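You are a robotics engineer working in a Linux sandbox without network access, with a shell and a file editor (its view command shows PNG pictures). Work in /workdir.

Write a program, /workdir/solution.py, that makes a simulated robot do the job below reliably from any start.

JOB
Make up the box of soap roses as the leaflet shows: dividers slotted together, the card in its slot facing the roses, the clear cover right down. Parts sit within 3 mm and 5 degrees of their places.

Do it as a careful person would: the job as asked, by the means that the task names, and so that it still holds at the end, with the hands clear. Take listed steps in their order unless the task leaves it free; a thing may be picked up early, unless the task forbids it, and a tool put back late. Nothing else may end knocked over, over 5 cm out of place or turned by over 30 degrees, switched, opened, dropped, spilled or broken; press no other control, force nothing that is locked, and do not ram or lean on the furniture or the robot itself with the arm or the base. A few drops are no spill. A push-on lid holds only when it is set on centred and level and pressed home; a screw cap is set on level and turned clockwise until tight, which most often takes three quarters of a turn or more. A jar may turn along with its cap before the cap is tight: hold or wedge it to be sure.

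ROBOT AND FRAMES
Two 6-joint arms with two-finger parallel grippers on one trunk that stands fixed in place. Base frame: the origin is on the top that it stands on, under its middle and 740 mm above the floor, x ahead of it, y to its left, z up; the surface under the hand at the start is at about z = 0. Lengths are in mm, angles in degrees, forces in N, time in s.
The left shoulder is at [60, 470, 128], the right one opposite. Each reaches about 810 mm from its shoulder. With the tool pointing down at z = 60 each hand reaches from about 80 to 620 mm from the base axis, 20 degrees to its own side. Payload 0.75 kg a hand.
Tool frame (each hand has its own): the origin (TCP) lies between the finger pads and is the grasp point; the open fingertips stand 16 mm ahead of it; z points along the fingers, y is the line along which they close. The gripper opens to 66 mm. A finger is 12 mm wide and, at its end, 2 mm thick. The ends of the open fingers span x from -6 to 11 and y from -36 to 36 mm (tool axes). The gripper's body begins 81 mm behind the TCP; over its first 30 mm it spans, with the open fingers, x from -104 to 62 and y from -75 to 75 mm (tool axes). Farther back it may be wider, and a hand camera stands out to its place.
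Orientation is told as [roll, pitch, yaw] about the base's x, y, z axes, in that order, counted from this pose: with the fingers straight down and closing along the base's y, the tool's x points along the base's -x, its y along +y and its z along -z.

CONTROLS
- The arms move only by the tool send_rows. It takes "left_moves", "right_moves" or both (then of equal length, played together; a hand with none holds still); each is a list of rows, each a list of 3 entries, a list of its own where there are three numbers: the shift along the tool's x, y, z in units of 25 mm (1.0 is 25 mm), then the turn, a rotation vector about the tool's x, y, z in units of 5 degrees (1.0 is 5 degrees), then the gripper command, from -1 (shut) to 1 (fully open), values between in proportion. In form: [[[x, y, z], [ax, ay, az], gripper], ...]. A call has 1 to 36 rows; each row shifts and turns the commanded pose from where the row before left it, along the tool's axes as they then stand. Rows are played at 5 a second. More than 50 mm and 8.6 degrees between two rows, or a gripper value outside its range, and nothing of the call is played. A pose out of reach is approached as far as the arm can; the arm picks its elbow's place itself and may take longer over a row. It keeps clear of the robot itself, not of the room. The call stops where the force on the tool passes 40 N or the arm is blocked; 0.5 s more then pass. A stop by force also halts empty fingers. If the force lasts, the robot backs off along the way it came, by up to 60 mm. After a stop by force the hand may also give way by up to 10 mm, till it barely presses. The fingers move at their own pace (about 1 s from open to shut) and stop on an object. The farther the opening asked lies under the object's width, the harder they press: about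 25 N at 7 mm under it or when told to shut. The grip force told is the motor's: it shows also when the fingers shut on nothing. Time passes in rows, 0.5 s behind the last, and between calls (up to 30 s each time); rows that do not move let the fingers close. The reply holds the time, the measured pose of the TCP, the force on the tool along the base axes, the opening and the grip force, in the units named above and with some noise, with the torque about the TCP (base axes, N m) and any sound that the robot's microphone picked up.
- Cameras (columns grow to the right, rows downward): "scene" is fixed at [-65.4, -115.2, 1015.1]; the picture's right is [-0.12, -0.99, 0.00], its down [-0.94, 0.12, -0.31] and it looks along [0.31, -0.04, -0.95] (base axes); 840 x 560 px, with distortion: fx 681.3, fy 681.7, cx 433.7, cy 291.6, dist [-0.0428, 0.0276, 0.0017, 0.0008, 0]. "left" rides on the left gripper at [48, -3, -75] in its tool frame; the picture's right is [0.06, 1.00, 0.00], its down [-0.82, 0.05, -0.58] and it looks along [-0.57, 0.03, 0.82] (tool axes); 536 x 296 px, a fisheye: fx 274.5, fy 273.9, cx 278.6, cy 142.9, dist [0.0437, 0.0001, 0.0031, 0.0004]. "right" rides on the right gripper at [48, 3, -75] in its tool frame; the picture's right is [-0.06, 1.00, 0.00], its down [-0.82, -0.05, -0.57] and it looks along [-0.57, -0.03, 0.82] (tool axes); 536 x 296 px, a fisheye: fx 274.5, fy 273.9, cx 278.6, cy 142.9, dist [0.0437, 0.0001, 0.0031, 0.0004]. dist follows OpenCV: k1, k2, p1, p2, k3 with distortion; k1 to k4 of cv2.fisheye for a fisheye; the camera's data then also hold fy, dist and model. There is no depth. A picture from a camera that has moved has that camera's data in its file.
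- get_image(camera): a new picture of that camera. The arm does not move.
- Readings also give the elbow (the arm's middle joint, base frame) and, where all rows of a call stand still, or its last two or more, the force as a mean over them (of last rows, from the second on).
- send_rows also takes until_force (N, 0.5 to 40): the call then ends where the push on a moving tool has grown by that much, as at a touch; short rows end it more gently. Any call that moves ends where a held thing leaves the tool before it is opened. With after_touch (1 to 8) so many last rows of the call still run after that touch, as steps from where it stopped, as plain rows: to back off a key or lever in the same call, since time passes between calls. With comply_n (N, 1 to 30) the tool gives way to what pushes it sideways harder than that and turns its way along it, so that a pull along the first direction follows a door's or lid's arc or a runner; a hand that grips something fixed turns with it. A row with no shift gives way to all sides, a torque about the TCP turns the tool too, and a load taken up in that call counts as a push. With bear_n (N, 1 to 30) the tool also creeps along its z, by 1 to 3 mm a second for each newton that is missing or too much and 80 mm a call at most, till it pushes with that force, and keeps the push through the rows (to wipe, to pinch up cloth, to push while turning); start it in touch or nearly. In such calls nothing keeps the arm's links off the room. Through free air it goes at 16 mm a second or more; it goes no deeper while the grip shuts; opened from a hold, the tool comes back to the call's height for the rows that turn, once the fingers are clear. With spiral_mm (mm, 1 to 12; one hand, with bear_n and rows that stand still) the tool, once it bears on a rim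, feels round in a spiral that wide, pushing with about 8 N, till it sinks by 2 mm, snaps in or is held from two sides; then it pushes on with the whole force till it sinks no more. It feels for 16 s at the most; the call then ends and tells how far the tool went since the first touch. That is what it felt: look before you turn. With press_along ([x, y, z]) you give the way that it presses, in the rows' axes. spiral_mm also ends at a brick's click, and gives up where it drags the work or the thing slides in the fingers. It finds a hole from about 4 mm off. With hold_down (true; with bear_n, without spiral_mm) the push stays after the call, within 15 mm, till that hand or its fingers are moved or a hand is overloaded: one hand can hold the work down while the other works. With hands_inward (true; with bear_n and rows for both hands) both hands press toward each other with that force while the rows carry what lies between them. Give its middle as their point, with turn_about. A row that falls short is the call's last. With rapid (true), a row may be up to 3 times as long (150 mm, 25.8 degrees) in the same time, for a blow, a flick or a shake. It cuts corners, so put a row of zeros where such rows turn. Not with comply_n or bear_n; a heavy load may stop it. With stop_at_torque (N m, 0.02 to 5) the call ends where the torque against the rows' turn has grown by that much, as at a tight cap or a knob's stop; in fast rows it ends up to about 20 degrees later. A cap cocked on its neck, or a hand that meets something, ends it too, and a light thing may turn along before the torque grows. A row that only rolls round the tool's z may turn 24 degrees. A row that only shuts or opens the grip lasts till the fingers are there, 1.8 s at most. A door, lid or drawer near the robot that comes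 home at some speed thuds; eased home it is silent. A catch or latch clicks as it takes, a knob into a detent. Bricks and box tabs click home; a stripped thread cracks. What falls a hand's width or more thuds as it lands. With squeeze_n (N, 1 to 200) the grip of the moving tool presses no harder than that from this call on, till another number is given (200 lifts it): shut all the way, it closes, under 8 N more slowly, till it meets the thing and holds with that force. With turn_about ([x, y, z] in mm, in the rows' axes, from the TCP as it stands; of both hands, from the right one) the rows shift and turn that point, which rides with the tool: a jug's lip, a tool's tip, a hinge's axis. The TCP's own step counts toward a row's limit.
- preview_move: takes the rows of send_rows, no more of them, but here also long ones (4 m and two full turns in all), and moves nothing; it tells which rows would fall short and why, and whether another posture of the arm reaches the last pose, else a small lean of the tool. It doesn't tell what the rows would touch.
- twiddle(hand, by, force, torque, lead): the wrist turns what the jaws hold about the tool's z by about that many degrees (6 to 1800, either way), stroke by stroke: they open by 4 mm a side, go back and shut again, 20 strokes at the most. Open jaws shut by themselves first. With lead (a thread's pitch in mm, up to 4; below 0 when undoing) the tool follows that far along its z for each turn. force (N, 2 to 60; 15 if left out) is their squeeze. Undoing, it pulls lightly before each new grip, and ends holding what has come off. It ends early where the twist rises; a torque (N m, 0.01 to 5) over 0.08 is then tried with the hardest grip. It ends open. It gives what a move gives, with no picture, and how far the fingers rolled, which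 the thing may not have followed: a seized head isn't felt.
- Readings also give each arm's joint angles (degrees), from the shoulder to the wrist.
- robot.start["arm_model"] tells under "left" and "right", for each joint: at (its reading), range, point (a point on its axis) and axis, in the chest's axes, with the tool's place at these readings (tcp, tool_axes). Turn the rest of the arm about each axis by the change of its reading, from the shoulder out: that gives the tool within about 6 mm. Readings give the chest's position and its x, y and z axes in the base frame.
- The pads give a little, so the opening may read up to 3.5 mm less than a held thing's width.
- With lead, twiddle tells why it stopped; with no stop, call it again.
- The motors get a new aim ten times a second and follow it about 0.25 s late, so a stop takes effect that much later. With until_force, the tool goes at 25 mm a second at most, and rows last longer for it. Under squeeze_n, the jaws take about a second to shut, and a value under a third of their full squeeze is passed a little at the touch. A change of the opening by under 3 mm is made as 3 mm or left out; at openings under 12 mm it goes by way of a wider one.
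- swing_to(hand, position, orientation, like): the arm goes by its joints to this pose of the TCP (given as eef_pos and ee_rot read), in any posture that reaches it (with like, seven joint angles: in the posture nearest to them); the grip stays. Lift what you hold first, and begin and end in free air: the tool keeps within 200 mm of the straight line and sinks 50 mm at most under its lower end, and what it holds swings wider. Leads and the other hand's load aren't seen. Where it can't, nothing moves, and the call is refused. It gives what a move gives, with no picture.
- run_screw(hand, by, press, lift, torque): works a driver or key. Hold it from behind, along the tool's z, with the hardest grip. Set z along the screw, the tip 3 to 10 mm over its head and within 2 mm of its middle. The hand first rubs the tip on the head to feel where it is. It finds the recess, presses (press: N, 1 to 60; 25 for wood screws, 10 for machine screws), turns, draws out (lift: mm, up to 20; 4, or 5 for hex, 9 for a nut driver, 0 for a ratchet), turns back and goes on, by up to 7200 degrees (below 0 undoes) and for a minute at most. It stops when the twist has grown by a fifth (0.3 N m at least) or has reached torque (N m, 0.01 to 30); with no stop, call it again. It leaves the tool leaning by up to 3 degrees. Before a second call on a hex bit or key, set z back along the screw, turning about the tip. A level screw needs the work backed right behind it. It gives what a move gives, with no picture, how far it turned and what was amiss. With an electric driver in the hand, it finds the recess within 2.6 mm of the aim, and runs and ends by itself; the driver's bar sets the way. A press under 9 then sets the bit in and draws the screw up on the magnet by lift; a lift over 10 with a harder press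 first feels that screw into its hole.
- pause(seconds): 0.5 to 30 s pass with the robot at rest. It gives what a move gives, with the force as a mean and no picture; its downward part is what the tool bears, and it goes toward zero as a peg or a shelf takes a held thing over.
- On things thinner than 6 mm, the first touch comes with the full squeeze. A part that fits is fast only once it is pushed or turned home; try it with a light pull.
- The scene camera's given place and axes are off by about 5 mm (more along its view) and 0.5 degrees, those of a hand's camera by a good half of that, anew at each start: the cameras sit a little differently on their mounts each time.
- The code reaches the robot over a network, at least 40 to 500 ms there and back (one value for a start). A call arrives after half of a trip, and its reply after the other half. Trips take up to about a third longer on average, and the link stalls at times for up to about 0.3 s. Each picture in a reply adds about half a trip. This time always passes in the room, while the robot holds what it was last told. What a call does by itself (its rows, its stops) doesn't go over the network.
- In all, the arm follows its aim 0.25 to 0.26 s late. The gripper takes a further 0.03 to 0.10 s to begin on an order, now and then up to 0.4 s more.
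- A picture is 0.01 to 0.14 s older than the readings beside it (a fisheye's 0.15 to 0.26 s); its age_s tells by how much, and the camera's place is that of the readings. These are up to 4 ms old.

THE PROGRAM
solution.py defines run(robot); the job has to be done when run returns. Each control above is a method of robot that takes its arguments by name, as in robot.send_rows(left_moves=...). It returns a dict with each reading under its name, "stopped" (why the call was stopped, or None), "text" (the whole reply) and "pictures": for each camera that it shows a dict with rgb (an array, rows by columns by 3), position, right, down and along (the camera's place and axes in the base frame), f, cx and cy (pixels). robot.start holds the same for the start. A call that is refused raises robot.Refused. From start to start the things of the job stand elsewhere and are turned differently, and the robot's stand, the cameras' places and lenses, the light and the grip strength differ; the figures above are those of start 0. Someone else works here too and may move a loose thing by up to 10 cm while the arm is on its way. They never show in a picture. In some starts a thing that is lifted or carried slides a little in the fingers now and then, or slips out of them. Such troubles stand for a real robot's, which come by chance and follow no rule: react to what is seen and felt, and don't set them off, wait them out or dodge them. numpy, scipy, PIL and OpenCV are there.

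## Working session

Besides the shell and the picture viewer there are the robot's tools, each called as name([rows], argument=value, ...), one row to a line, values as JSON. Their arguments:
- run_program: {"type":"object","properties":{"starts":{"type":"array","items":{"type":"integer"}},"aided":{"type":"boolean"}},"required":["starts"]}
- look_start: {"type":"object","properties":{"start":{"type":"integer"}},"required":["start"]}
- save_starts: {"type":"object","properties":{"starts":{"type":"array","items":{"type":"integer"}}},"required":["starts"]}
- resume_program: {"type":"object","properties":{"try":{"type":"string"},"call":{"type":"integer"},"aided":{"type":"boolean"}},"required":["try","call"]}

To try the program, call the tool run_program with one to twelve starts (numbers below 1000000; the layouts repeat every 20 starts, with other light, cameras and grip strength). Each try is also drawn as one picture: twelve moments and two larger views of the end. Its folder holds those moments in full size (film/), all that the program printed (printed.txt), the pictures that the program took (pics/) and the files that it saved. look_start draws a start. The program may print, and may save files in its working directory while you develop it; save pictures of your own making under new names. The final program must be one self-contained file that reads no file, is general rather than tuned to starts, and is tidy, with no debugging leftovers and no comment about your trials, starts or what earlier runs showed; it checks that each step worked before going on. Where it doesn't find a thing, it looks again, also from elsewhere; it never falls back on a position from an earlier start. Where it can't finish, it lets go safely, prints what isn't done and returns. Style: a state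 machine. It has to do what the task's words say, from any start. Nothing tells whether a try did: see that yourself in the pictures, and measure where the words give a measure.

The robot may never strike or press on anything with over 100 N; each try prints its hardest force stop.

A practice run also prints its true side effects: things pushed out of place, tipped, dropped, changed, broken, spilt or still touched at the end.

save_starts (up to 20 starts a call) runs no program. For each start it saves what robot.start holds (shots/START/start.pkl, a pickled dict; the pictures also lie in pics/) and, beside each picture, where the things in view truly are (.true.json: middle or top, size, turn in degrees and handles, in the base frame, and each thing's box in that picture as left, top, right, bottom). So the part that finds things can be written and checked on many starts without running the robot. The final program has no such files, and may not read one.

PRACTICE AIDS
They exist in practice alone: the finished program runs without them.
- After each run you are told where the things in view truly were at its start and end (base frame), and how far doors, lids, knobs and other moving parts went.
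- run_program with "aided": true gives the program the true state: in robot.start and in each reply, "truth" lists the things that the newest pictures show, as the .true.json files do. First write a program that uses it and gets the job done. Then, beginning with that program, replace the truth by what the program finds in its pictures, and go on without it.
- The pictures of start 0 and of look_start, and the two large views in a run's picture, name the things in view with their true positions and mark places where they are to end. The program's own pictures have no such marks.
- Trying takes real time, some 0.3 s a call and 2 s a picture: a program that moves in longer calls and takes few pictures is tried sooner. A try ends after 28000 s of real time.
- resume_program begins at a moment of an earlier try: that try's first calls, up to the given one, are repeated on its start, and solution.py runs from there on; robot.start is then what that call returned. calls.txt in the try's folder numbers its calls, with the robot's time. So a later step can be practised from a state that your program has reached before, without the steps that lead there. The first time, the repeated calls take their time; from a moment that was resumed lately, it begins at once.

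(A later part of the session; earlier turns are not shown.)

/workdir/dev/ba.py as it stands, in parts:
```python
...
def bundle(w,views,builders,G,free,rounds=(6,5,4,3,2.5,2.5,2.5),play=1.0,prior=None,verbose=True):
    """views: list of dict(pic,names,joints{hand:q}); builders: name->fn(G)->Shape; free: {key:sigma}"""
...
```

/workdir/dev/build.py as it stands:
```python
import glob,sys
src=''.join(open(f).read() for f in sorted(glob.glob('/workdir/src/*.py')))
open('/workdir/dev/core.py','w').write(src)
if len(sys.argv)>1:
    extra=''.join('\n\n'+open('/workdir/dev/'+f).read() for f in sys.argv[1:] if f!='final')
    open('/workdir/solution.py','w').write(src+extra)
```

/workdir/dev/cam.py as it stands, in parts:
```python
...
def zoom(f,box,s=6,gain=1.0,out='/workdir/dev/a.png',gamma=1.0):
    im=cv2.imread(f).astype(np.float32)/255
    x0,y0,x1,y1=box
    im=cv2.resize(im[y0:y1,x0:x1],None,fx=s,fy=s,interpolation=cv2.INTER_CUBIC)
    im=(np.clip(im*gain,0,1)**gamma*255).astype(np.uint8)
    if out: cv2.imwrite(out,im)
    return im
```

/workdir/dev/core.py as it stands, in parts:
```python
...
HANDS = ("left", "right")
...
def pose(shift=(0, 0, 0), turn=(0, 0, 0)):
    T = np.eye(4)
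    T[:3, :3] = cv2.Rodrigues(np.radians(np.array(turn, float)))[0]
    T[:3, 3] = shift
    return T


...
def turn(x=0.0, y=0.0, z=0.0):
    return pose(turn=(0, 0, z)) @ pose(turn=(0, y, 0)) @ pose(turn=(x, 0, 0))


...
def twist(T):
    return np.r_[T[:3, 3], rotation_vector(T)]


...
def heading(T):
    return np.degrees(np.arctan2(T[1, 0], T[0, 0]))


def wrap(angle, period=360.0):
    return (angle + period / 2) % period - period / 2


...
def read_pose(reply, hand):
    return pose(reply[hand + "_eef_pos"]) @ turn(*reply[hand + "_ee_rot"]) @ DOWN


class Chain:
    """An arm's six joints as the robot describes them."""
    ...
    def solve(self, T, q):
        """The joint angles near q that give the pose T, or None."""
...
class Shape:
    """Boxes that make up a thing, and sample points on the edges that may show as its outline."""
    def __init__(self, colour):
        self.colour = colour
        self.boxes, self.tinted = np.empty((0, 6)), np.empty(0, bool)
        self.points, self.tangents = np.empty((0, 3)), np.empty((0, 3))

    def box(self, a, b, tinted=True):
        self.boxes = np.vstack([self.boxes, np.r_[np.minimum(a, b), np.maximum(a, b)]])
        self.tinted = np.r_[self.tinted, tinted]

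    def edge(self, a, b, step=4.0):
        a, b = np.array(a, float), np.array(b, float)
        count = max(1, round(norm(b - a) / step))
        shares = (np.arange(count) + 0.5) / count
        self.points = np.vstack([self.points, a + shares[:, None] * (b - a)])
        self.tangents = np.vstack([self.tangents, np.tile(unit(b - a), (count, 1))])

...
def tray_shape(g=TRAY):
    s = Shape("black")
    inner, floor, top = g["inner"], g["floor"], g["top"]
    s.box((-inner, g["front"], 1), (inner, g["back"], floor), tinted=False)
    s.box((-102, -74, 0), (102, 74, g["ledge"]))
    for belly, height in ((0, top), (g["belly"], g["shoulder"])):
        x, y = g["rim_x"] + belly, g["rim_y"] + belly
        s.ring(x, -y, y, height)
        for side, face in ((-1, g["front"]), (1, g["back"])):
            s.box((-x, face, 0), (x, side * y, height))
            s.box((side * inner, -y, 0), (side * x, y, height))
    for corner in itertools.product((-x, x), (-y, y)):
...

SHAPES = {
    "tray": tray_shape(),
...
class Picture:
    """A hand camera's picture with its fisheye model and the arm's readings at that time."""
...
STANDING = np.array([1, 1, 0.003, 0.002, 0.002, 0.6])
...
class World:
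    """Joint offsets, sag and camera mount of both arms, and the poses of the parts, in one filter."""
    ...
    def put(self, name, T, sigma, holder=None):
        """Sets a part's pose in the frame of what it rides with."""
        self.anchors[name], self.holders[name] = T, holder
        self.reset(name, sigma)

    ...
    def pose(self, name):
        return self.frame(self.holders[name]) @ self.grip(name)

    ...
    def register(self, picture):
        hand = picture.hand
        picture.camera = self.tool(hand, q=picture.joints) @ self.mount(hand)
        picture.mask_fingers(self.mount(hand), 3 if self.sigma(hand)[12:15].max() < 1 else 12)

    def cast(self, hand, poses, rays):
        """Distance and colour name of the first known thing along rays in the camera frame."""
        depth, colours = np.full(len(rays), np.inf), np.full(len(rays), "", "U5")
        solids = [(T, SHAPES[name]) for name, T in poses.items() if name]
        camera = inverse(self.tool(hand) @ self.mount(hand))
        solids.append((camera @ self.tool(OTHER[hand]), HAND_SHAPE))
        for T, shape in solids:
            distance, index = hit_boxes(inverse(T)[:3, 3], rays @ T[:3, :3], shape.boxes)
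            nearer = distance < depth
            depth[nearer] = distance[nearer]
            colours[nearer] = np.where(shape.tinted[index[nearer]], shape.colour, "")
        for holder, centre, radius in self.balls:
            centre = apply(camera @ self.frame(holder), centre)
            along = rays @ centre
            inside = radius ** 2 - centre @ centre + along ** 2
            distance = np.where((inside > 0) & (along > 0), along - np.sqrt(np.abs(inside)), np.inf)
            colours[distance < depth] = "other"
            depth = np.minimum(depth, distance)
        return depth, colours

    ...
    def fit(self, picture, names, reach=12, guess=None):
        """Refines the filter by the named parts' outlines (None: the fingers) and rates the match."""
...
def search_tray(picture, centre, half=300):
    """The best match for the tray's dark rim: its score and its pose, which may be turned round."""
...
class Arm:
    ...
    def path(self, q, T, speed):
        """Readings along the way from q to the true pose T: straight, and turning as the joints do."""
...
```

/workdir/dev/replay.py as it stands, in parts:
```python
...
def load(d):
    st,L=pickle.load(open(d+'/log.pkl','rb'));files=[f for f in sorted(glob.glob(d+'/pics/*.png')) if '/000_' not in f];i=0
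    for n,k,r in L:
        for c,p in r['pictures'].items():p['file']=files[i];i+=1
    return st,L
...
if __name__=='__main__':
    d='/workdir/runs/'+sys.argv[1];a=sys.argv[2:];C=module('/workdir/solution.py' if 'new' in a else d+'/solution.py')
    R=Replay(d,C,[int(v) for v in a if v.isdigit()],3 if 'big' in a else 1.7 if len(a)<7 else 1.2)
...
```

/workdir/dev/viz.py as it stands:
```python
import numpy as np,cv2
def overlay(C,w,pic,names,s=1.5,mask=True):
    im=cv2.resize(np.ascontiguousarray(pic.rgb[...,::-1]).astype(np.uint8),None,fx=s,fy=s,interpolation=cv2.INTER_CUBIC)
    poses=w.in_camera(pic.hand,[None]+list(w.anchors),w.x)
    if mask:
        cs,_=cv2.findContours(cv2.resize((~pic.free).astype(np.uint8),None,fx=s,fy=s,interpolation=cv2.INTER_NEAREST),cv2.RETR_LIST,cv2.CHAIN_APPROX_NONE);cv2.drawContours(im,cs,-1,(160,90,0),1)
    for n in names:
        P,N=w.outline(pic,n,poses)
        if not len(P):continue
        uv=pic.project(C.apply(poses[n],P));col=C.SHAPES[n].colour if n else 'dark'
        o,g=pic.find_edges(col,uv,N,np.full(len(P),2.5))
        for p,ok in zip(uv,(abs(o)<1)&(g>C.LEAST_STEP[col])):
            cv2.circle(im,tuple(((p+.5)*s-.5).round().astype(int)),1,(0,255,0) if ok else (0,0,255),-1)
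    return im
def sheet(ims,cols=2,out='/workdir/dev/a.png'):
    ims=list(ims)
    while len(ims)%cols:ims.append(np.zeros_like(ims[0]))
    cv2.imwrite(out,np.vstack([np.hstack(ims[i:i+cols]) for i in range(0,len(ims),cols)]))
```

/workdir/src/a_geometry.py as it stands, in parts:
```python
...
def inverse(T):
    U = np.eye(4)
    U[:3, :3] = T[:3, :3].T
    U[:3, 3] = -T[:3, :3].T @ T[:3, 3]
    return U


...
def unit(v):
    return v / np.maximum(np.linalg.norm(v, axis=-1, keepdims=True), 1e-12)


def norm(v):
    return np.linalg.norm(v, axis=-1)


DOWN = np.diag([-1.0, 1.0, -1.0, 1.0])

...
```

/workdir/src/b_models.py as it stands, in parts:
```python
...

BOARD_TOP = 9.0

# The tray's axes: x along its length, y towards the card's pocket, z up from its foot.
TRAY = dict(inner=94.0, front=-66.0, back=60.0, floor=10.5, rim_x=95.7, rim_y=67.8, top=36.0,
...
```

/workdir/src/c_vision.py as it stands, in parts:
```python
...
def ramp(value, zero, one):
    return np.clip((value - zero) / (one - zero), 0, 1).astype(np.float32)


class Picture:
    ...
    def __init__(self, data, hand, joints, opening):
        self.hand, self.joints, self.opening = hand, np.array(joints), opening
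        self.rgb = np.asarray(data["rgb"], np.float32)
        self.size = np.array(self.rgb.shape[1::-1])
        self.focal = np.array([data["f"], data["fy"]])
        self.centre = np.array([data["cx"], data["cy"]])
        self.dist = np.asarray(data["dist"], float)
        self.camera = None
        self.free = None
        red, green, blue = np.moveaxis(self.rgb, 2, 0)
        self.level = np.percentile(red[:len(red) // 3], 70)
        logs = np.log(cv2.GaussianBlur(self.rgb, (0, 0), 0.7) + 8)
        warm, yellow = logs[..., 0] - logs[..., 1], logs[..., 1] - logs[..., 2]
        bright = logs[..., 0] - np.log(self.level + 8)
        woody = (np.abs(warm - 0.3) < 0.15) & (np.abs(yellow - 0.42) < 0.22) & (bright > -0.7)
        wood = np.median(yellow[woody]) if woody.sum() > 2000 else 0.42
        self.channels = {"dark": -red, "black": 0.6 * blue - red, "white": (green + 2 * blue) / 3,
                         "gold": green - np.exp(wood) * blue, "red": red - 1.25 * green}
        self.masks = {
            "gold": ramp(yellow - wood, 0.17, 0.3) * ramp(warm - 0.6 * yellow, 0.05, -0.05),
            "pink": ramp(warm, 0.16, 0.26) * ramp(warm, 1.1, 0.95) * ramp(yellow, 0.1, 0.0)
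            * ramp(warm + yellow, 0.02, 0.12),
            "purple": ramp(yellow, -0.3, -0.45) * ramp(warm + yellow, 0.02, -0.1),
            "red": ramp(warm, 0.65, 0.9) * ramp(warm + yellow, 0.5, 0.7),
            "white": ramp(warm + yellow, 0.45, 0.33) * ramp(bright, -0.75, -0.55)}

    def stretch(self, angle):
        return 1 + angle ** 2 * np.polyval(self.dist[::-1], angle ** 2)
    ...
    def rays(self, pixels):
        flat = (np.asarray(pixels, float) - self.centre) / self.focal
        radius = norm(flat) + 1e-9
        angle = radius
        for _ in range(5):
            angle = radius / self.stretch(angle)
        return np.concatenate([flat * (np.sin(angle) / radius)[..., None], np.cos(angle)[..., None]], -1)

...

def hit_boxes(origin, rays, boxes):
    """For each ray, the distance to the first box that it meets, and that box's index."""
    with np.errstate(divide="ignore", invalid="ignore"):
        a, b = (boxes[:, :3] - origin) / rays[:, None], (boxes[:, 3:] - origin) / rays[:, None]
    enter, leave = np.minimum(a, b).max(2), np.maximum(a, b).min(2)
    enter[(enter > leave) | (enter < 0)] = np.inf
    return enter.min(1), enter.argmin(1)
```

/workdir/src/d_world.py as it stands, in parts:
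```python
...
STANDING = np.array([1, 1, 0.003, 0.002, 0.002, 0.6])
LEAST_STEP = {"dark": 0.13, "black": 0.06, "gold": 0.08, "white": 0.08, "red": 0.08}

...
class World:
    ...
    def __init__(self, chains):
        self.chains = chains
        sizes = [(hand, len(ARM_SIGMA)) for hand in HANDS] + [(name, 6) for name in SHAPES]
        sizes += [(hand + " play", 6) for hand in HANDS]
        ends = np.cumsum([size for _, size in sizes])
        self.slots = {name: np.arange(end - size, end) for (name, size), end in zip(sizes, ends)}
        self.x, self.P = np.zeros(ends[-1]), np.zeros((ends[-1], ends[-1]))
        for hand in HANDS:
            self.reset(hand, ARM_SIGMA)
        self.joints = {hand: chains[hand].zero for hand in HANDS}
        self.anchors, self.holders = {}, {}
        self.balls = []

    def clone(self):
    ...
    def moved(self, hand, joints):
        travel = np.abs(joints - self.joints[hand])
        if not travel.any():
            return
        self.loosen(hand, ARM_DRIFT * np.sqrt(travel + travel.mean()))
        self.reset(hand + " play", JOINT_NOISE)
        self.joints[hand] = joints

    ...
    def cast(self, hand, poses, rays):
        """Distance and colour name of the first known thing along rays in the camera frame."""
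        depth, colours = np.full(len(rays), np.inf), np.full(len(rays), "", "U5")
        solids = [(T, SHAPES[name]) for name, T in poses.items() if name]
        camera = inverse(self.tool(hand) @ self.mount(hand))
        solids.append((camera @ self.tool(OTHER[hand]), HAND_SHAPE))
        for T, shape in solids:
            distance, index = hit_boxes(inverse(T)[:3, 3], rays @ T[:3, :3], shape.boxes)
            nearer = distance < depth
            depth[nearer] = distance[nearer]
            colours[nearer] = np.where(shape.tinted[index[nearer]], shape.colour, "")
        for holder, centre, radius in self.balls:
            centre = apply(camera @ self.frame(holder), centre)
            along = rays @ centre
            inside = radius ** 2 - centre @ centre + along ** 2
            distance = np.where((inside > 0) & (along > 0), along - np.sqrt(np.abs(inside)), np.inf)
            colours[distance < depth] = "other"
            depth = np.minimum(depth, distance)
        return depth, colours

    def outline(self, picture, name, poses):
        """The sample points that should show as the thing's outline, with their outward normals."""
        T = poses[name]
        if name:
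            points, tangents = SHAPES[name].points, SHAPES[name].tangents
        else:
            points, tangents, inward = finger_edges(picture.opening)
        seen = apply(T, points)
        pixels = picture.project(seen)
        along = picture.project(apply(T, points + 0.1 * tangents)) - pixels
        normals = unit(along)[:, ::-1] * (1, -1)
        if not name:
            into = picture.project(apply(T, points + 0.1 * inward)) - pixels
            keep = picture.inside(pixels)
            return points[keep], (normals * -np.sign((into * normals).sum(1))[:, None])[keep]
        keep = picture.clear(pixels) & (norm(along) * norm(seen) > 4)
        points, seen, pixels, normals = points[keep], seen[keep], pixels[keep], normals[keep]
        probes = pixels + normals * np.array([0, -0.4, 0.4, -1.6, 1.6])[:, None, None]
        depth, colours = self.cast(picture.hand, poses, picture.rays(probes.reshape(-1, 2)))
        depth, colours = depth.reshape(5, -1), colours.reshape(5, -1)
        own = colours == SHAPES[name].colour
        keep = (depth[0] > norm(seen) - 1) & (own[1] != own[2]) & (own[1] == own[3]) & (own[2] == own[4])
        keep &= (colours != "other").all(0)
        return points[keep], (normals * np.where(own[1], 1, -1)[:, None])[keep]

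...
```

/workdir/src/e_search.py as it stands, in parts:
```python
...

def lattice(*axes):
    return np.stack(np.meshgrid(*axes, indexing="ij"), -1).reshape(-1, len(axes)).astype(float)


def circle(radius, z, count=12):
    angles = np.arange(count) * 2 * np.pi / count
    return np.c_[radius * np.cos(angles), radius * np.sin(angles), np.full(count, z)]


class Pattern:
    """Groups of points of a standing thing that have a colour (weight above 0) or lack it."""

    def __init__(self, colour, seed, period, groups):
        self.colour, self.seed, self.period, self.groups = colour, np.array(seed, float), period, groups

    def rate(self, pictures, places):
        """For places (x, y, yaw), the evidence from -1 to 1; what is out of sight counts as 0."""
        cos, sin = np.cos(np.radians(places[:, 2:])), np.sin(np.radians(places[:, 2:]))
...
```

View /workdir/dev/a.png

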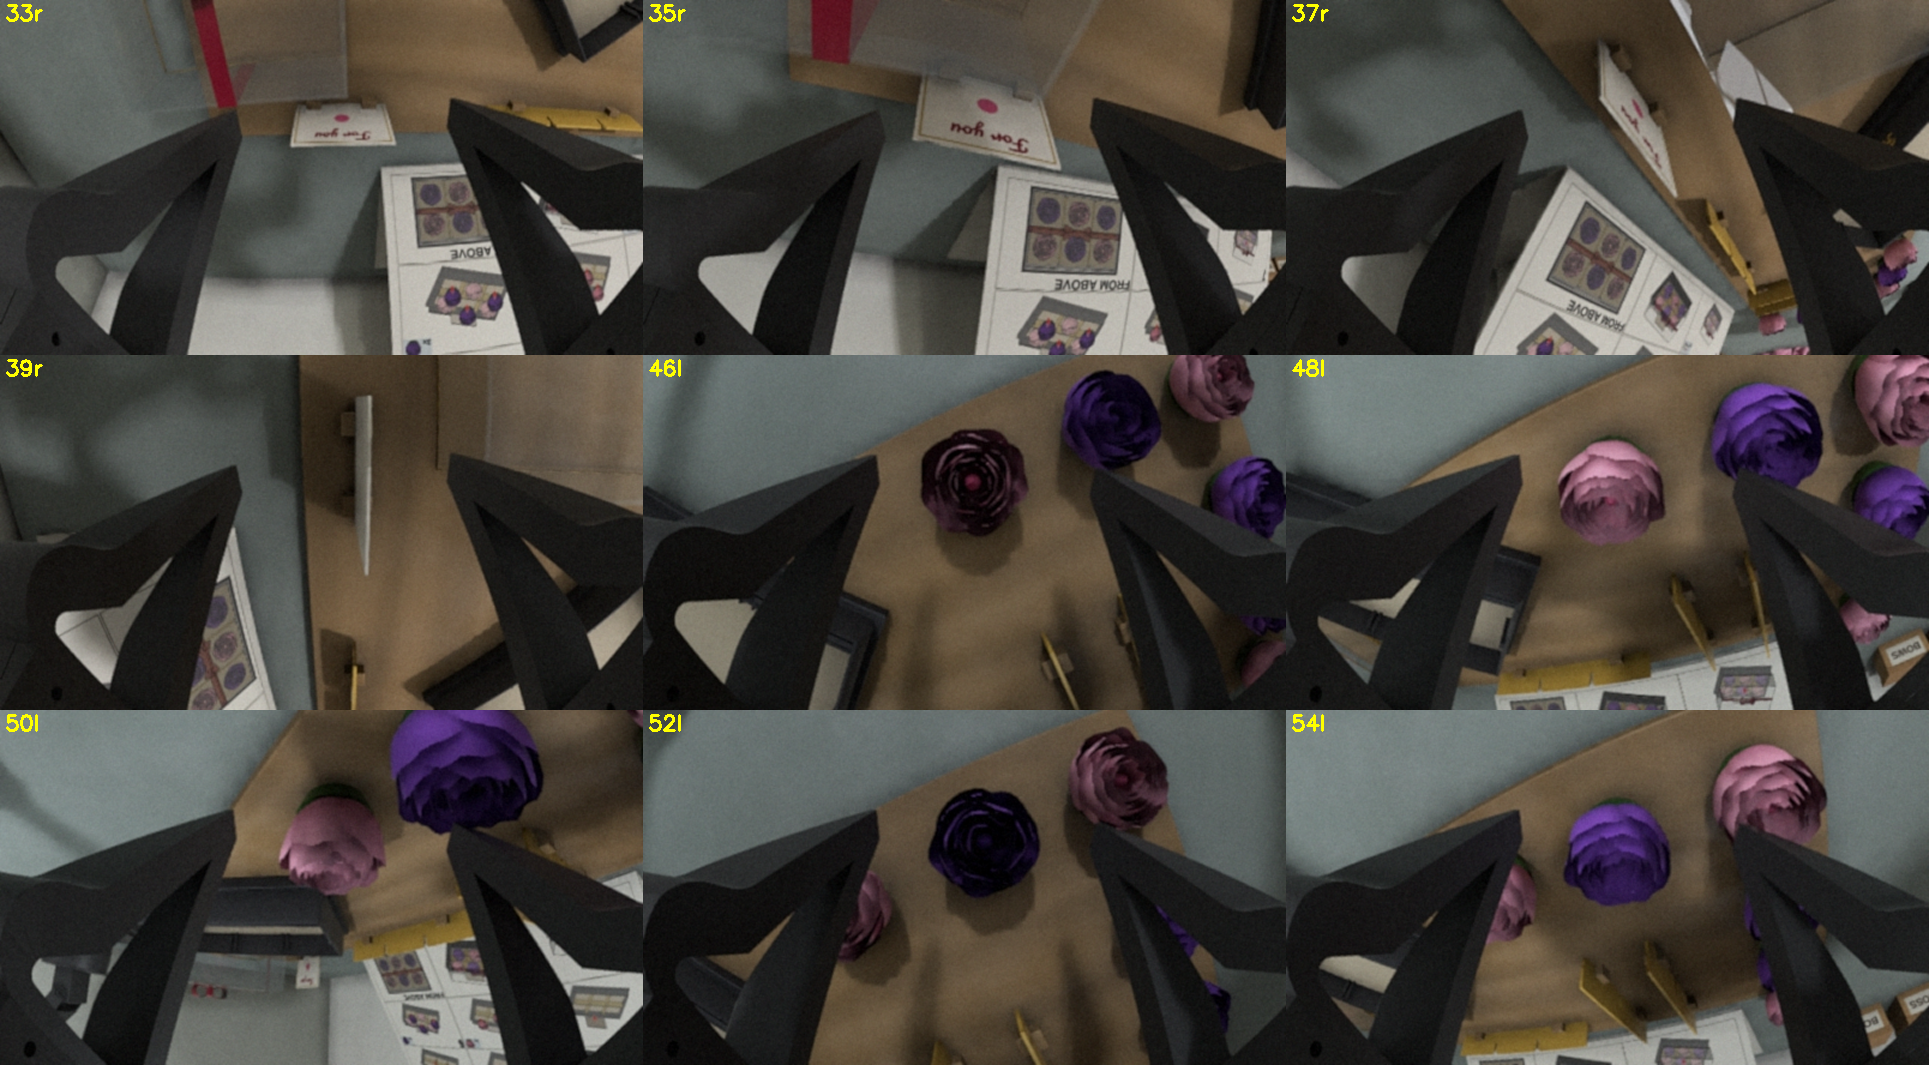

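```bash
cd /workdir && cat > dev/zoom.py <<'E'
"""python dev/zoom.py RUN cols scale gamma call:x:y:w:h ..."""
import sys;sys.path.insert(0,'/workdir/dev')
from replay import *
st,L=load('/workdir/runs/'+sys.argv[1]);s=float(sys.argv[3]);g=float(sys.argv[4]);ims=[]
for a in sys.argv[5:]:
    i,x,y,w,h=map(int,a.split(':'));p=list(L[i-1][2]['pictures'].values())[0]
    im=cv2.getRectSubPix(cv2.imread(p['file']),(w,h),(x,y));im=cv2.resize(((im/255.)**g*255).astype(np.uint8),None,fx=s,fy=s,interpolation=cv2.INTER_CUBIC);cv2.putText(im,str(i),(5,20),0,.7,(0,255,255),2);ims.append(im)
sheet(ims,int(sys.argv[2]))
E
python dev/zoom.py 011_start1 3 4 0.7 14:287:105:130:110 16:298:105:130:110 23:285:115:130:110 21:287:110:130:110 50:277:105:130:110 35:288:105:130:110; cat dev/ba.py
```

```text
"""Offline bundle adjustment: arm parameters, per-view play, part poses and shape parameters."""
import sys,pickle,time;sys.path.insert(0,'/workdir/dev')
import core as C;from core import *;from viz import *
np.set_printoptions(precision=2,suppress=True,linewidth=200)
def bundle(w,views,builders,G,free,rounds=(6,5,4,3,2.5,2.5,2.5),play=1.0,prior=None,verbose=True):
    """views: list of dict(pic,names,joints{hand:q}); builders: name->fn(G)->Shape; free: {key:sigma}"""
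    keys=list(free);n0=len(w.x);nv=len(views)
    x=w.x.copy();pl=np.zeros((nv,6));g0=np.array([G[k] for k in keys],float);g=g0.copy()
    P0=np.diag(np.diag(prior if prior is not None else w.P))
    W0=np.where(np.diag(P0)>0,1/np.maximum(np.diag(P0),1e-12),1e9)
    N=n0+6*nv+len(keys)
    def state(i,x):
        v=views[i];h=v['pic'].hand;y=x.copy();y[w.slots[h+' play']]=pl[i];w.joints.update(v['joints']);w.x=y;return h,y
    for reach in rounds:
        G.update(zip(keys,g));dS={}
        for n,f in builders.items():
            C.SHAPES[n]=f(G);dS[n]=[]
            for k in keys:
                s=f({**G,k:G[k]+1e-4});dS[n].append((s.points-C.SHAPES[n].points)/1e-4 if len(s.points)==len(C.SHAPES[n].points) else (C.SHAPES[n].points-f({**G,k:G[k]-1e-4}).points)/1e-4)
        H=np.zeros((N,N));b=np.zeros(N);stat=[];allm=[]
        for i,v in enumerate(views):
            h,y=state(i,x);p=v['pic'];w.register(p);known=[None]+list(w.anchors);poses=w.in_camera(h,known,y);row=[]
            idx=np.concatenate([w.slots[h],w.slots[h+' play']]+[w.slots[n] for n in v['names'] if n]);sl={n:np.zeros((6,N)) for n in v['names']}
            for j in idx:
                nu=w.in_camera(h,v['names'],y+.01*(np.arange(n0)==j));col=j if j not in w.slots[h+' play'] else n0+6*i+j-w.slots[h+' play'][0]
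                for n in v['names']: sl[n][:,col]=twist(inverse(poses[n])@nu[n])/.01
            for n in v['names']:
                pts,nor=w.outline(p,n,poses)
                if not len(pts):continue
                uv=p.project(apply(poses[n],pts));col=C.SHAPES[n].colour if n else 'dark'
                off,st=p.find_edges(col,uv,nor,np.full(len(pts),reach));ok=st>C.LEAST_STEP[col];row.append(f'{(ok&(abs(off)<1)).sum()}/{len(pts)}')
                pts,nor,off=pts[ok],nor[ok],off[ok];E=edge_slopes(p,poses[n],pts,nor);J=E@sl[n]
                if n in builders:
                    ii=[np.argmin(abs(C.SHAPES[n].points-q).sum(1)) for q in pts]
                    for k in range(len(keys)): J[:,n0+6*nv+k]=(E[:,:3]*dS[n][k][ii]).sum(1)
                uv=uv[ok];rel=(uv-p.centre)
                for key,val in (('df',(rel*nor).sum(1)/274),('dcx',nor[:,0]),('dcy',nor[:,1]),('dk',(rel*nor).sum(1)*(norm(rel)/274)**2/274),('dfy',rel[:,1]*nor[:,1]/274)):
                    if key in keys and n:k=keys.index(key);J[:,n0+6*nv+k]=val;off=off-g[k]*val
                if 'bias_'+col in keys and n: k=keys.index('bias_'+col);J[:,n0+6*nv+k]=1;off=off-g[k]
                sc=max(.7,(reach-1.5)*.7);wt=1/(1+(off/sc)**2)**2/sc**2/max(1,len(pts)/100)
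                H+=J.T@(J*wt[:,None]);b+=J.T@(wt*off)
                if n:allm.append(off)
            stat.append(row)
        Wp=np.r_[W0,np.tile(1/(JOINT_NOISE*play)**2,nv),[1/free[k]**2 for k in keys]]
        cur=np.r_[x,pl.ravel(),g-g0];A=H+np.diag(Wp);d=np.linalg.solve(A,b-Wp*cur)
        x+=d[:n0];pl+=d[n0:n0+6*nv].reshape(nv,6);g+=d[n0+6*nv:];m=np.concatenate(allm)
        if verbose:print(reach,'med',np.median(abs(m)).round(3),'in',(abs(m)<1).mean().round(3),len(m),dict(zip(keys,g.round(2).tolist())))
    G.update(zip(keys,g));sg=np.sqrt(np.diag(np.linalg.inv(A)))
    for n,f in builders.items():C.SHAPES[n]=f(G)
    print('sigma',dict(zip(keys,sg[n0+6*nv:].round(2).tolist())));print(stat);print('play rms',pl.std(0))
    for h in HANDS:print(h,x[w.slots[h]])
    def at(i):
        state(i,x);w.register(views[i]['pic']);return views[i]['pic']
    return at,pl
```

View /workdir/dev/a.png

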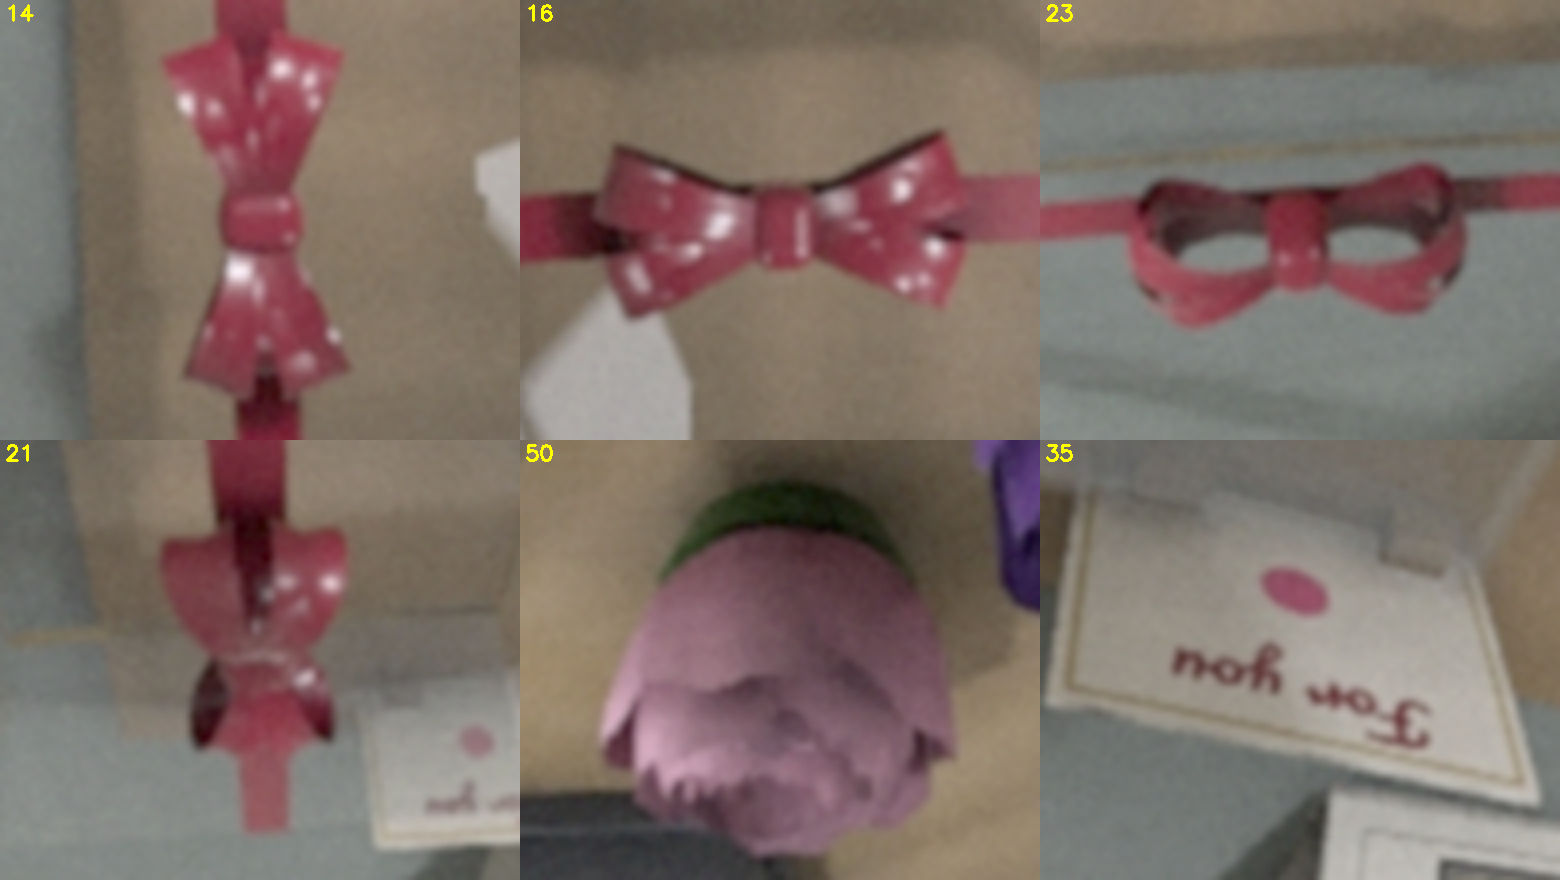

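```bash
cd /workdir && export OMP_NUM_THREADS=1 OPENBLAS_NUM_THREADS=1 && python - <<'E'
s=open('src/b_models.py').read()
s=s.replace('''        self.boxes, self.tinted = np.empty((0, 6)), np.empty(0, bool)
''','''        self.boxes, self.colours = np.empty((0, 6)), np.empty(0, "U6")
''').replace('''    def box(self, a, b, tinted=True):''','''    def box(self, a, b, colour=None):''').replace('''        self.tinted = np.r_[self.tinted, tinted]
''','''        self.colours = np.append(self.colours, colour or self.colour)
''').replace("tinted=False",'"cream"')
s=s.replace('''SHAPES = {''','''COVER = dict(x=100.0, y=72.0, top=68.0, ribbon=6.0, bow=87.0)


def cover_shape(g=COVER):
    """The clear cover shows by its ribbon, which runs along x over the top and down both ends."""
    s = Shape("red")
    x, y, top = g["x"], g["ribbon"], g["top"]
    s.box((-x, -y, top - 0.2), (x, y, top))
    s.box((-37, -17, top), (37, 17, g["bow"]), "other")
    for end in (-1, 1):
        s.box((end * x, -y, 0), (end * (x - 0.2), y, top))
        s.edge((end * x, 2 - y, top), (end * x, y - 2, top), 1.5)
        for side in (-y, y):
            s.edge((end * 39, side, top), (end * (x - 2), side, top), 2.5)
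            s.edge((end * x, side, 4), (end * x, side, top - 2), 3.0)
    return s


SHAPES = {''').replace('''58),
}''','''58),
    "cover": cover_shape(),
}''')
open('src/b_models.py','w').write(s)
s=open('src/d_world.py').read()
s=s.replace('''np.where(shape.tinted[index[nearer]], shape.colour, "")''','''shape.colours[index[nearer]]''').replace('"U5"','"U6"')
open('src/d_world.py','w').write(s)
E
python dev/build.py
cat > dev/off.py <<'E'
"""Offline helpers: pictures of a run with the joints of both arms."""
import sys,json;sys.path.insert(0,'/workdir/dev')
import core as C;from core import *;from viz import *;from replay import load
np.set_printoptions(precision=2,suppress=True,linewidth=200)
C.say=lambda *a,**k:None
def pictures(run):
    st,L=load('/workdir/runs/'+run);ch={h:Chain(st,h) for h in HANDS};last=st;out={}
    for i,(n,k,r) in enumerate(L,1):
        if 'left_eef_pos' in r:last=r
        for h,p in r['pictures'].items():
            if h=='scene':continue
            q={g:ch[g].solve(read_pose(last,g),np.array(last[g+'_joint angles'])[Chain.JOINTS]) for g in HANDS}
            pic=Picture({**p,'rgb':cv2.imread(p['file'])[...,::-1]},h,q[h],last[h+'_gripper_width']);pic.all=q;pic.truth=r.get('truth');out[i]=pic
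    return st,ch,out
def true_pose(things,name,k=0):
    t=[t for t in things if name in t['name']][k];return pose((*t['centre'][:2],9),(0,0,t['yaw']))
E
cat > dev/t7.py <<'E'
from off import *;from ba import bundle
st,ch,P=pictures('011_start1');w=World(ch);T=st['truth']
for i in(3,5,7,42):w.fit(P[i],[None],20)
w.put('tray',true_pose(T,'tray'),STANDING*.5)
for i in(5,7,31,42,44):
    _,g=search_tray(P[i],(267,-125),180) if w.register(P[i]) is None else 0
    if abs(wrap(heading(g)-40))>90:g=g@turn(z=180)
    print(i,w.fit(P[i],['tray'],16,g if i in(5,42) else None))
w.put('cover',true_pose(T,'cover'),np.r_[3,3,.01,.01,.01,2]);w.put('card',true_pose(T,'card'),np.r_[3,3,.1,3,.1,2])
cov=[10,12,14,16,18,21,23,26,29]
for i in cov:print(i,w.fit(P[i],['tray','cover'],12),twist(w.pose('cover')))
V=[dict(pic=P[i],names=[None,'tray']+['cover']*(i in cov+[33,35])+['card']*(i in(14,33,35,37,39)),joints=P[i].all) for i in[3,5,7,31,33,35,37,39]+cov]
prior=World(ch);prior.put('tray',np.eye(4),STANDING*.5);prior.put('cover',np.eye(4),np.r_[3,3,.01,.01,.01,2]);prior.put('card',np.eye(4),np.r_[3,3,.1,3,.1,2])
G={**COVER,'bias_red':0,'bias_white':0};at,pl=bundle(w,V,{'cover':cover_shape},G,dict(x=2,top=4,ribbon=1),prior=prior.P)
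print(twist(w.pose('cover')),twist(w.pose('card')))
sheet([overlay(C,w,at(i),['tray','cover','card'],1.2) for i in(4,5,6,10,11,12,13,14,15)],3)
E
cd dev && python t7.py
```

```text
5 {'tray': 356/421}
7 {'tray': 229/273}
31 {'tray': 250/274}
42 {'tray': 294/306}
44 {'tray': 204/231}
10 {'tray': 118/125, 'cover': 106/106} [ 296.62 -369.74    9.      0.     -0.    179.7 ]
12 {'tray': 162/188, 'cover': 86/86} [ 296.66 -369.33    9.      0.     -0.    179.7 ]
14 {'tray': 63/65, 'cover': 73/73} [ 296.89 -369.12    9.     -0.     -0.    179.68]
16 {'tray': 123/128, 'cover': 31/31} [ 296.96 -369.08    9.     -0.     -0.    179.67]
18 {'tray': 276/286, 'cover': 70/86} [ 296.67 -369.11    9.      0.      0.    179.69]
21 {'tray': 79/100, 'cover': 56/56} [ 296.63 -369.14    9.     -0.      0.    179.65]
23 {'tray': 0/0, 'cover': 80/90} [ 296.57 -369.09    9.      0.      0.    179.65]
26 {'tray': 70/93, 'cover': 115/122} [ 296.54 -369.16    9.      0.      0.    179.62]
29 {'tray': 0/0, 'cover': 140/150} [ 296.55 -369.15    9.      0.     -0.    179.63]
6 med 0.404 in 0.814 3696 {'x': 100.21, 'top': 68.71, 'ribbon': 5.9}
5 med 0.314 in 0.944 3714 {'x': 100.19, 'top': 68.63, 'ribbon': 5.89}
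4 med 0.297 in 0.954 3695 {'x': 100.19, 'top': 68.69, 'ribbon': 5.89}
3 med 0.288 in 0.962 3680 {'x': 100.18, 'top': 68.76, 'ribbon': 5.88}
2.5 med 0.277 in 0.966 3654 {'x': 100.15, 'top': 68.82, 'ribbon': 5.88}
2.5 med 0.267 in 0.961 3654 {'x': 100.15, 'top': 68.81, 'ribbon': 5.88}
2.5 med 0.262 in 0.959 3652 {'x': 100.15, 'top': 68.8, 'ribbon': 5.88}
sigma {'x': 0.15, 'top': 0.27, 'ribbon': 0.03}
[['80/89', '316/352'], ['73/89', '352/419'], ['74/89', '229/274'], ['71/89', '248/275'], ['84/89', '48/51', '67/74', '99/108'], ['84/89', '20/22', '27/27', '116/137'], ['74/89', '14/17', '81/106'], ['83/89', '15/20', '74/78'], ['76/89', '118/125', '106/106'], ['87/89', '185/190', '83/83'], ['83/89', '64/65', '72/72', '124/137'], ['89/89', '123/128', '35/35'], ['85/89', '277/286', '72/88'], ['89/89', '79/100', '58/58'], ['81/89', '83/93'], ['74/89', '72/93', '115/122'], ['88/89', '132/150']]
play rms [0.01 0.01 0.01 0.03 0.03 0.02]
left [0. 0. 0. 0. 0. 0. 0. 0. 0. 0. 0. 0. 0. 0. 0. 0. 0. 0. 0. 0. 0. 0. 0. 0.]
right [-0.43  0.39 -0.16  0.12  1.81 -2.04  0.    0.08  0.07 -0.54 -0.09 -0.   -2.16  1.35  0.37 -0.13 -0.33  0.1   3.34  0.77  0.11  0.12 -0.21 -0.  ]
[ 296.45 -368.76    9.      0.     -0.    179.65] [ 440.87 -301.76    9.13    2.07   -2.12  -92.26]
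```

View /workdir/dev/a.png

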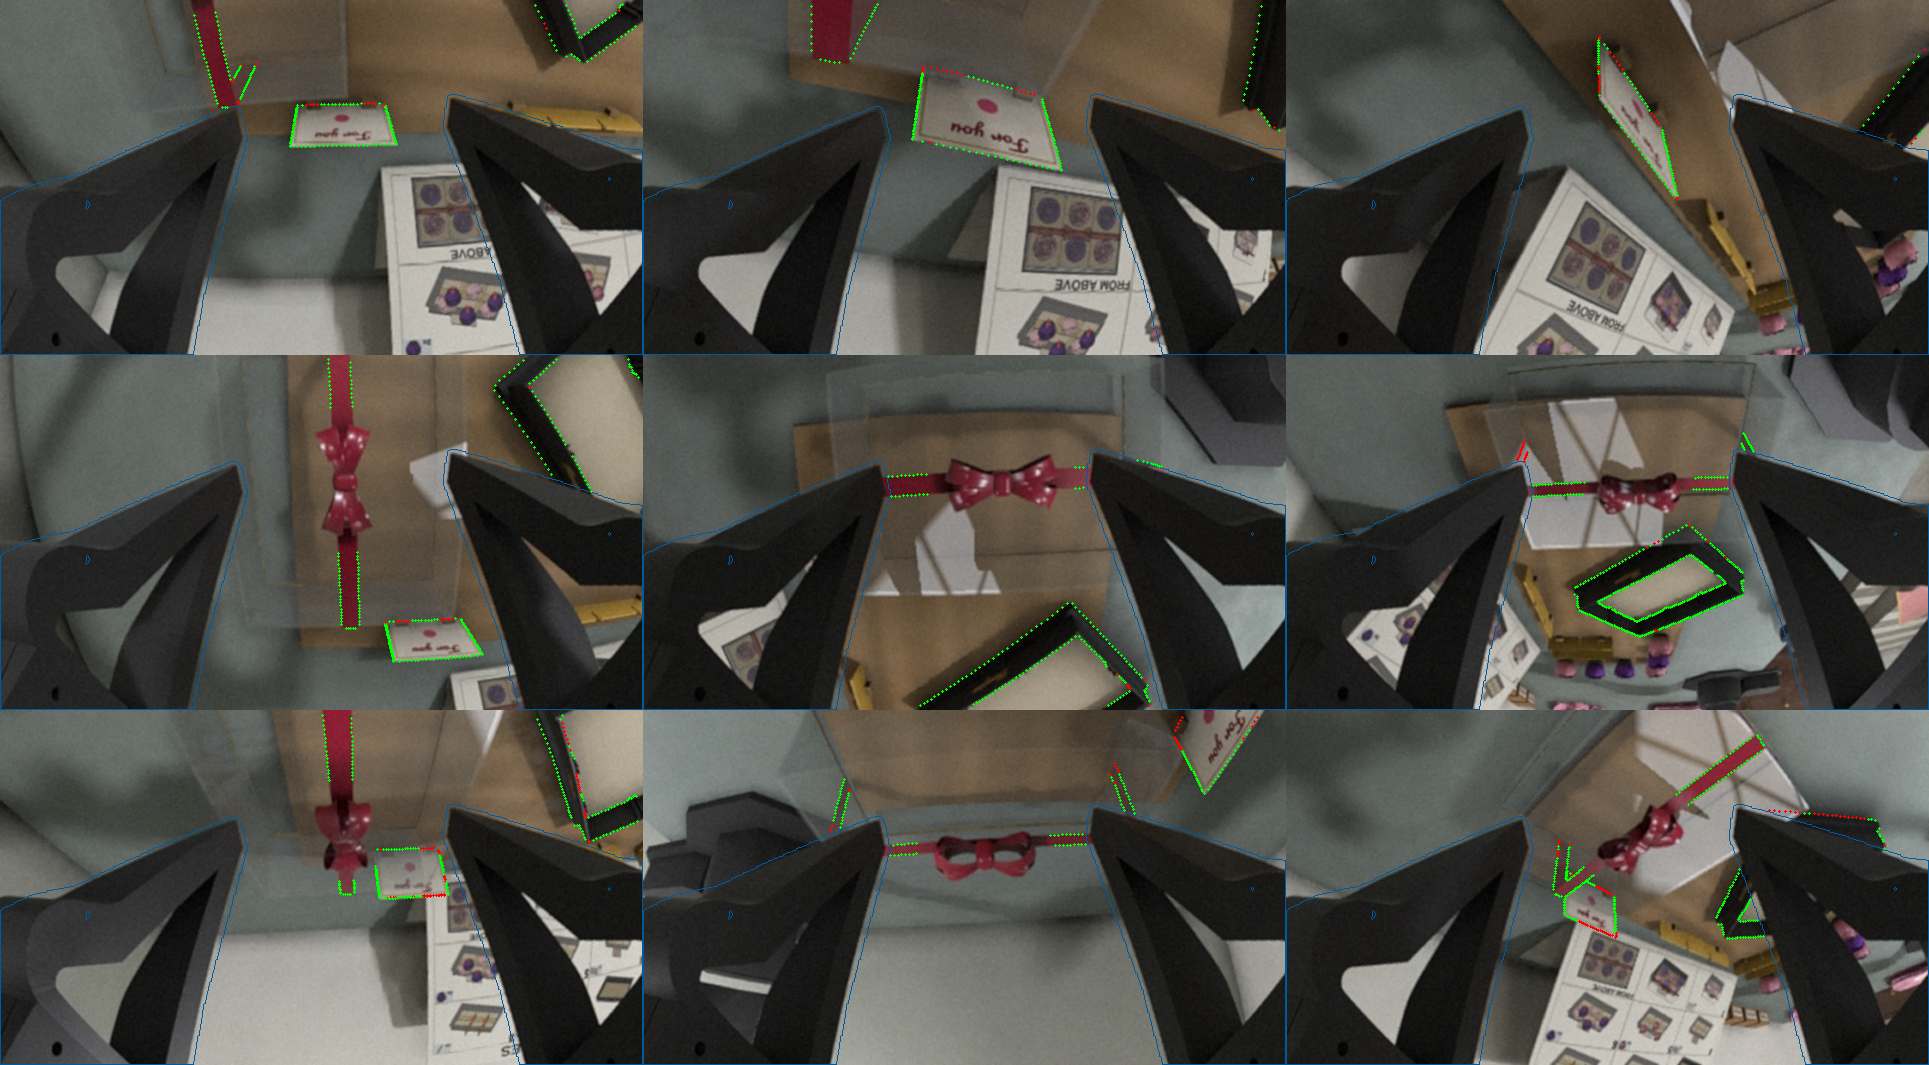

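```bash
cd /workdir && export OMP_NUM_THREADS=1 OPENBLAS_NUM_THREADS=1 && python - <<'E'
s=open('src/b_models.py').read()
s=s.replace("x=100.0, y=72.0, top=68.0, ribbon=6.0","x=100.15, y=72.0, top=68.8, ribbon=5.9")
s=s.replace('''

BOARD_TOP = 9.0''','''
    def samples(self, eye):
        return self.points, self.tangents

    def hit(self, eye, rays):
        """For each ray, the distance to the first box that it meets, and that box's colour."""
        with np.errstate(divide="ignore", invalid="ignore"):
            a, b = (self.boxes[:, :3] - eye) / rays[:, None], (self.boxes[:, 3:] - eye) / rays[:, None]
        enter, leave = np.minimum(a, b).max(2), np.maximum(a, b).min(2)
        enter[(enter > leave) | (enter < 0)] = np.inf
        return enter.min(1), self.colours[enter.argmin(1)]


class Rose:
    """A rose's petals show as a ball."""
    middle, radius = np.array([0.0, 0.0, 24.0]), 22.0

    def __init__(self, colour):
        self.colour = colour

    def samples(self, eye):
        sight = self.middle - eye
        sine = min(self.radius / norm(sight), 0.99)
        outward = circle(1, 0, 60) @ np.linalg.svd(sight[None])[2][[1, 2, 0]]
        points = self.middle + self.radius * (np.sqrt(1 - sine ** 2) * outward - sine * unit(sight))
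        return points, np.cross(unit(sight), outward)

    def hit(self, eye, rays):
        sight = self.middle - eye
        along = rays @ sight
        inside = self.radius ** 2 - sight @ sight + along ** 2
        distance = np.where((inside > -1e-6) & (along > 0), along - np.sqrt(np.abs(inside)), np.inf)
        return distance, np.full(len(rays), self.colour)


BOARD_TOP = 9.0''')
s=s.replace('''    "cover": cover_shape(),
''','''    "cover": cover_shape(),
    **{f"{colour} rose {number}": Rose(colour) for colour in ("pink", "purple") for number in (1, 2, 3)},
''')
open('src/b_models.py','w').write(s)
s=open('src/d_world.py').read()
a=s.index("        for T, shape in solids:");b=s.index("        return depth, colours")
s=s[:a]+'''        for T, shape in solids:
            distance, colour = shape.hit(inverse(T)[:3, 3], rays @ T[:3, :3])
            nearer = distance < depth
            depth[nearer], colours[nearer] = distance[nearer], colour[nearer]
'''+s[b:]
s=s.replace("        self.balls = []\n","").replace("points, tangents = SHAPES[name].points, SHAPES[name].tangents","points, tangents = SHAPES[name].samples(inverse(T)[:3, 3])")
s=s.replace('"white": 0.08, "red": 0.08}','"white": 0.08, "red": 0.08,\n              "pink": 0.3, "purple": 0.3}')
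open('src/d_world.py','w').write(s)
s=open('src/c_vision.py').read()
s=s[:s.index("\n\ndef hit_boxes")]
s=s.replace('''ramp(bright, -0.75, -0.55)}
''','''ramp(bright, -0.75, -0.55)}
        self.channels.update({colour: self.masks[colour] * self.level for colour in ("pink", "purple")})
''')
open('src/c_vision.py','w').write(s)
s=open('src/e_search.py').read()
a=s.index("def lattice");b=s.index("class Pattern")
open('src/e_search.py','w').write(s[:a]+s[b:])
g=open('src/a_geometry.py').read()
g=g.replace("DOWN = np.diag",s[a:b]+"DOWN = np.diag");open('src/a_geometry.py','w').write(g)
E
python dev/build.py
cat > dev/t8.py <<'E'
from off import *
st,ch,P=pictures('011_start1');w=World(ch);T=st['truth']
for i in(42,44):w.fit(P[i],[None],20)
w.put('tray',true_pose(T,'tray'),STANDING*.5)
for i in(42,44):
    _,g=search_tray(P[i],(267,-125),180) if w.register(P[i]) is None else 0
    if abs(wrap(heading(g)-40))>90:g=g@turn(z=180)
    print(i,w.fit(P[i],['tray'],16,g if i in(5,42) else None))
R=[f'{c} rose {k+1}' for c in('pink','purple') for k in range(3)]
for n in R:w.put(n,true_pose(T,n[:4],int(n[-1])-1),np.r_[1,1,.01,0,0,0])
for _ in 0,1:
  for i in(44,46,48,50,52,54):print(i,w.fit(P[i],['tray']+R,12))
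ims=[]
for i in(46,48,50,52,54):
    w.moved('left',P[i].joints);w.register(P[i]);ims.append(overlay(C,w,P[i],R,1.2))
ims.append(cv2.resize((np.dstack([P[46].masks['purple'],P[46].masks['red'],P[46].masks['pink']])*255).astype(np.uint8),ims[0].shape[1::-1]))
sheet(ims,3);print([w.x[w.slots[n]][:2] for n in R])
E
cd dev && python t8.py
```

```text
42 {'tray': 294/306}
44 {'tray': 204/231}
44 {'tray': 204/230, 'pink rose 1': 0/0, 'pink rose 2': 0/0, 'pink rose 3': 0/0, 'purple rose 1': 0/0, 'purple rose 2': 0/0, 'purple rose 3': 0/0}
46 {'tray': 21/38, 'pink rose 1': 20/60, 'pink rose 2': 28/41, 'pink rose 3': 0/0, 'purple rose 1': 32/57, 'purple rose 2': 18/36, 'purple rose 3': 0/3}
48 {'tray': 95/109, 'pink rose 1': 21/60, 'pink rose 2': 12/28, 'pink rose 3': 0/0, 'purple rose 1': 17/49, 'purple rose 2': 25/29, 'purple rose 3': 0/6}
50 {'tray': 171/182, 'pink rose 1': 34/60, 'pink rose 2': 1/1, 'pink rose 3': 0/0, 'purple rose 1': 13/40, 'purple rose 2': 0/0, 'purple rose 3': 0/0}
52 {'tray': 0/0, 'pink rose 1': 11/23, 'pink rose 2': 16/53, 'pink rose 3': 0/0, 'purple rose 1': 9/60, 'purple rose 2': 0/0, 'purple rose 3': 0/0}
54 {'tray': 0/0, 'pink rose 1': 20/25, 'pink rose 2': 15/46, 'pink rose 3': 16/16, 'purple rose 1': 19/60, 'purple rose 2': 0/0, 'purple rose 3': 12/12}
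44 {'tray': 203/232, 'pink rose 1': 0/0, 'pink rose 2': 0/0, 'pink rose 3': 0/0, 'purple rose 1': 0/0, 'purple rose 2': 0/0, 'purple rose 3': 0/0}
46 {'tray': 23/38, 'pink rose 1': 19/60, 'pink rose 2': 27/41, 'pink rose 3': 0/0, 'purple rose 1': 34/57, 'purple rose 2': 21/36, 'purple rose 3': 0/3}
48 {'tray': 95/109, 'pink rose 1': 21/60, 'pink rose 2': 12/28, 'pink rose 3': 0/0, 'purple rose 1': 17/48, 'purple rose 2': 20/28, 'purple rose 3': 0/7}
50 {'tray': 171/182, 'pink rose 1': 33/60, 'pink rose 2': 1/1, 'pink rose 3': 0/0, 'purple rose 1': 13/40, 'purple rose 2': 0/0, 'purple rose 3': 0/0}
52 {'tray': 0/0, 'pink rose 1': 12/23, 'pink rose 2': 18/53, 'pink rose 3': 0/0, 'purple rose 1': 8/60, 'purple rose 2': 0/0, 'purple rose 3': 0/0}
54 {'tray': 0/0, 'pink rose 1': 20/25, 'pink rose 2': 15/46, 'pink rose 3': 16/16, 'purple rose 1': 19/60, 'purple rose 2': 0/0, 'purple rose 3': 12/12}
[array([-0.59, -0.23]), array([ 0.51, -1.  ]), array([-0.36, -0.01]), array([-0.59, -0.69]), array([1.35, 0.93]), array([-0.22,  0.76])]
```

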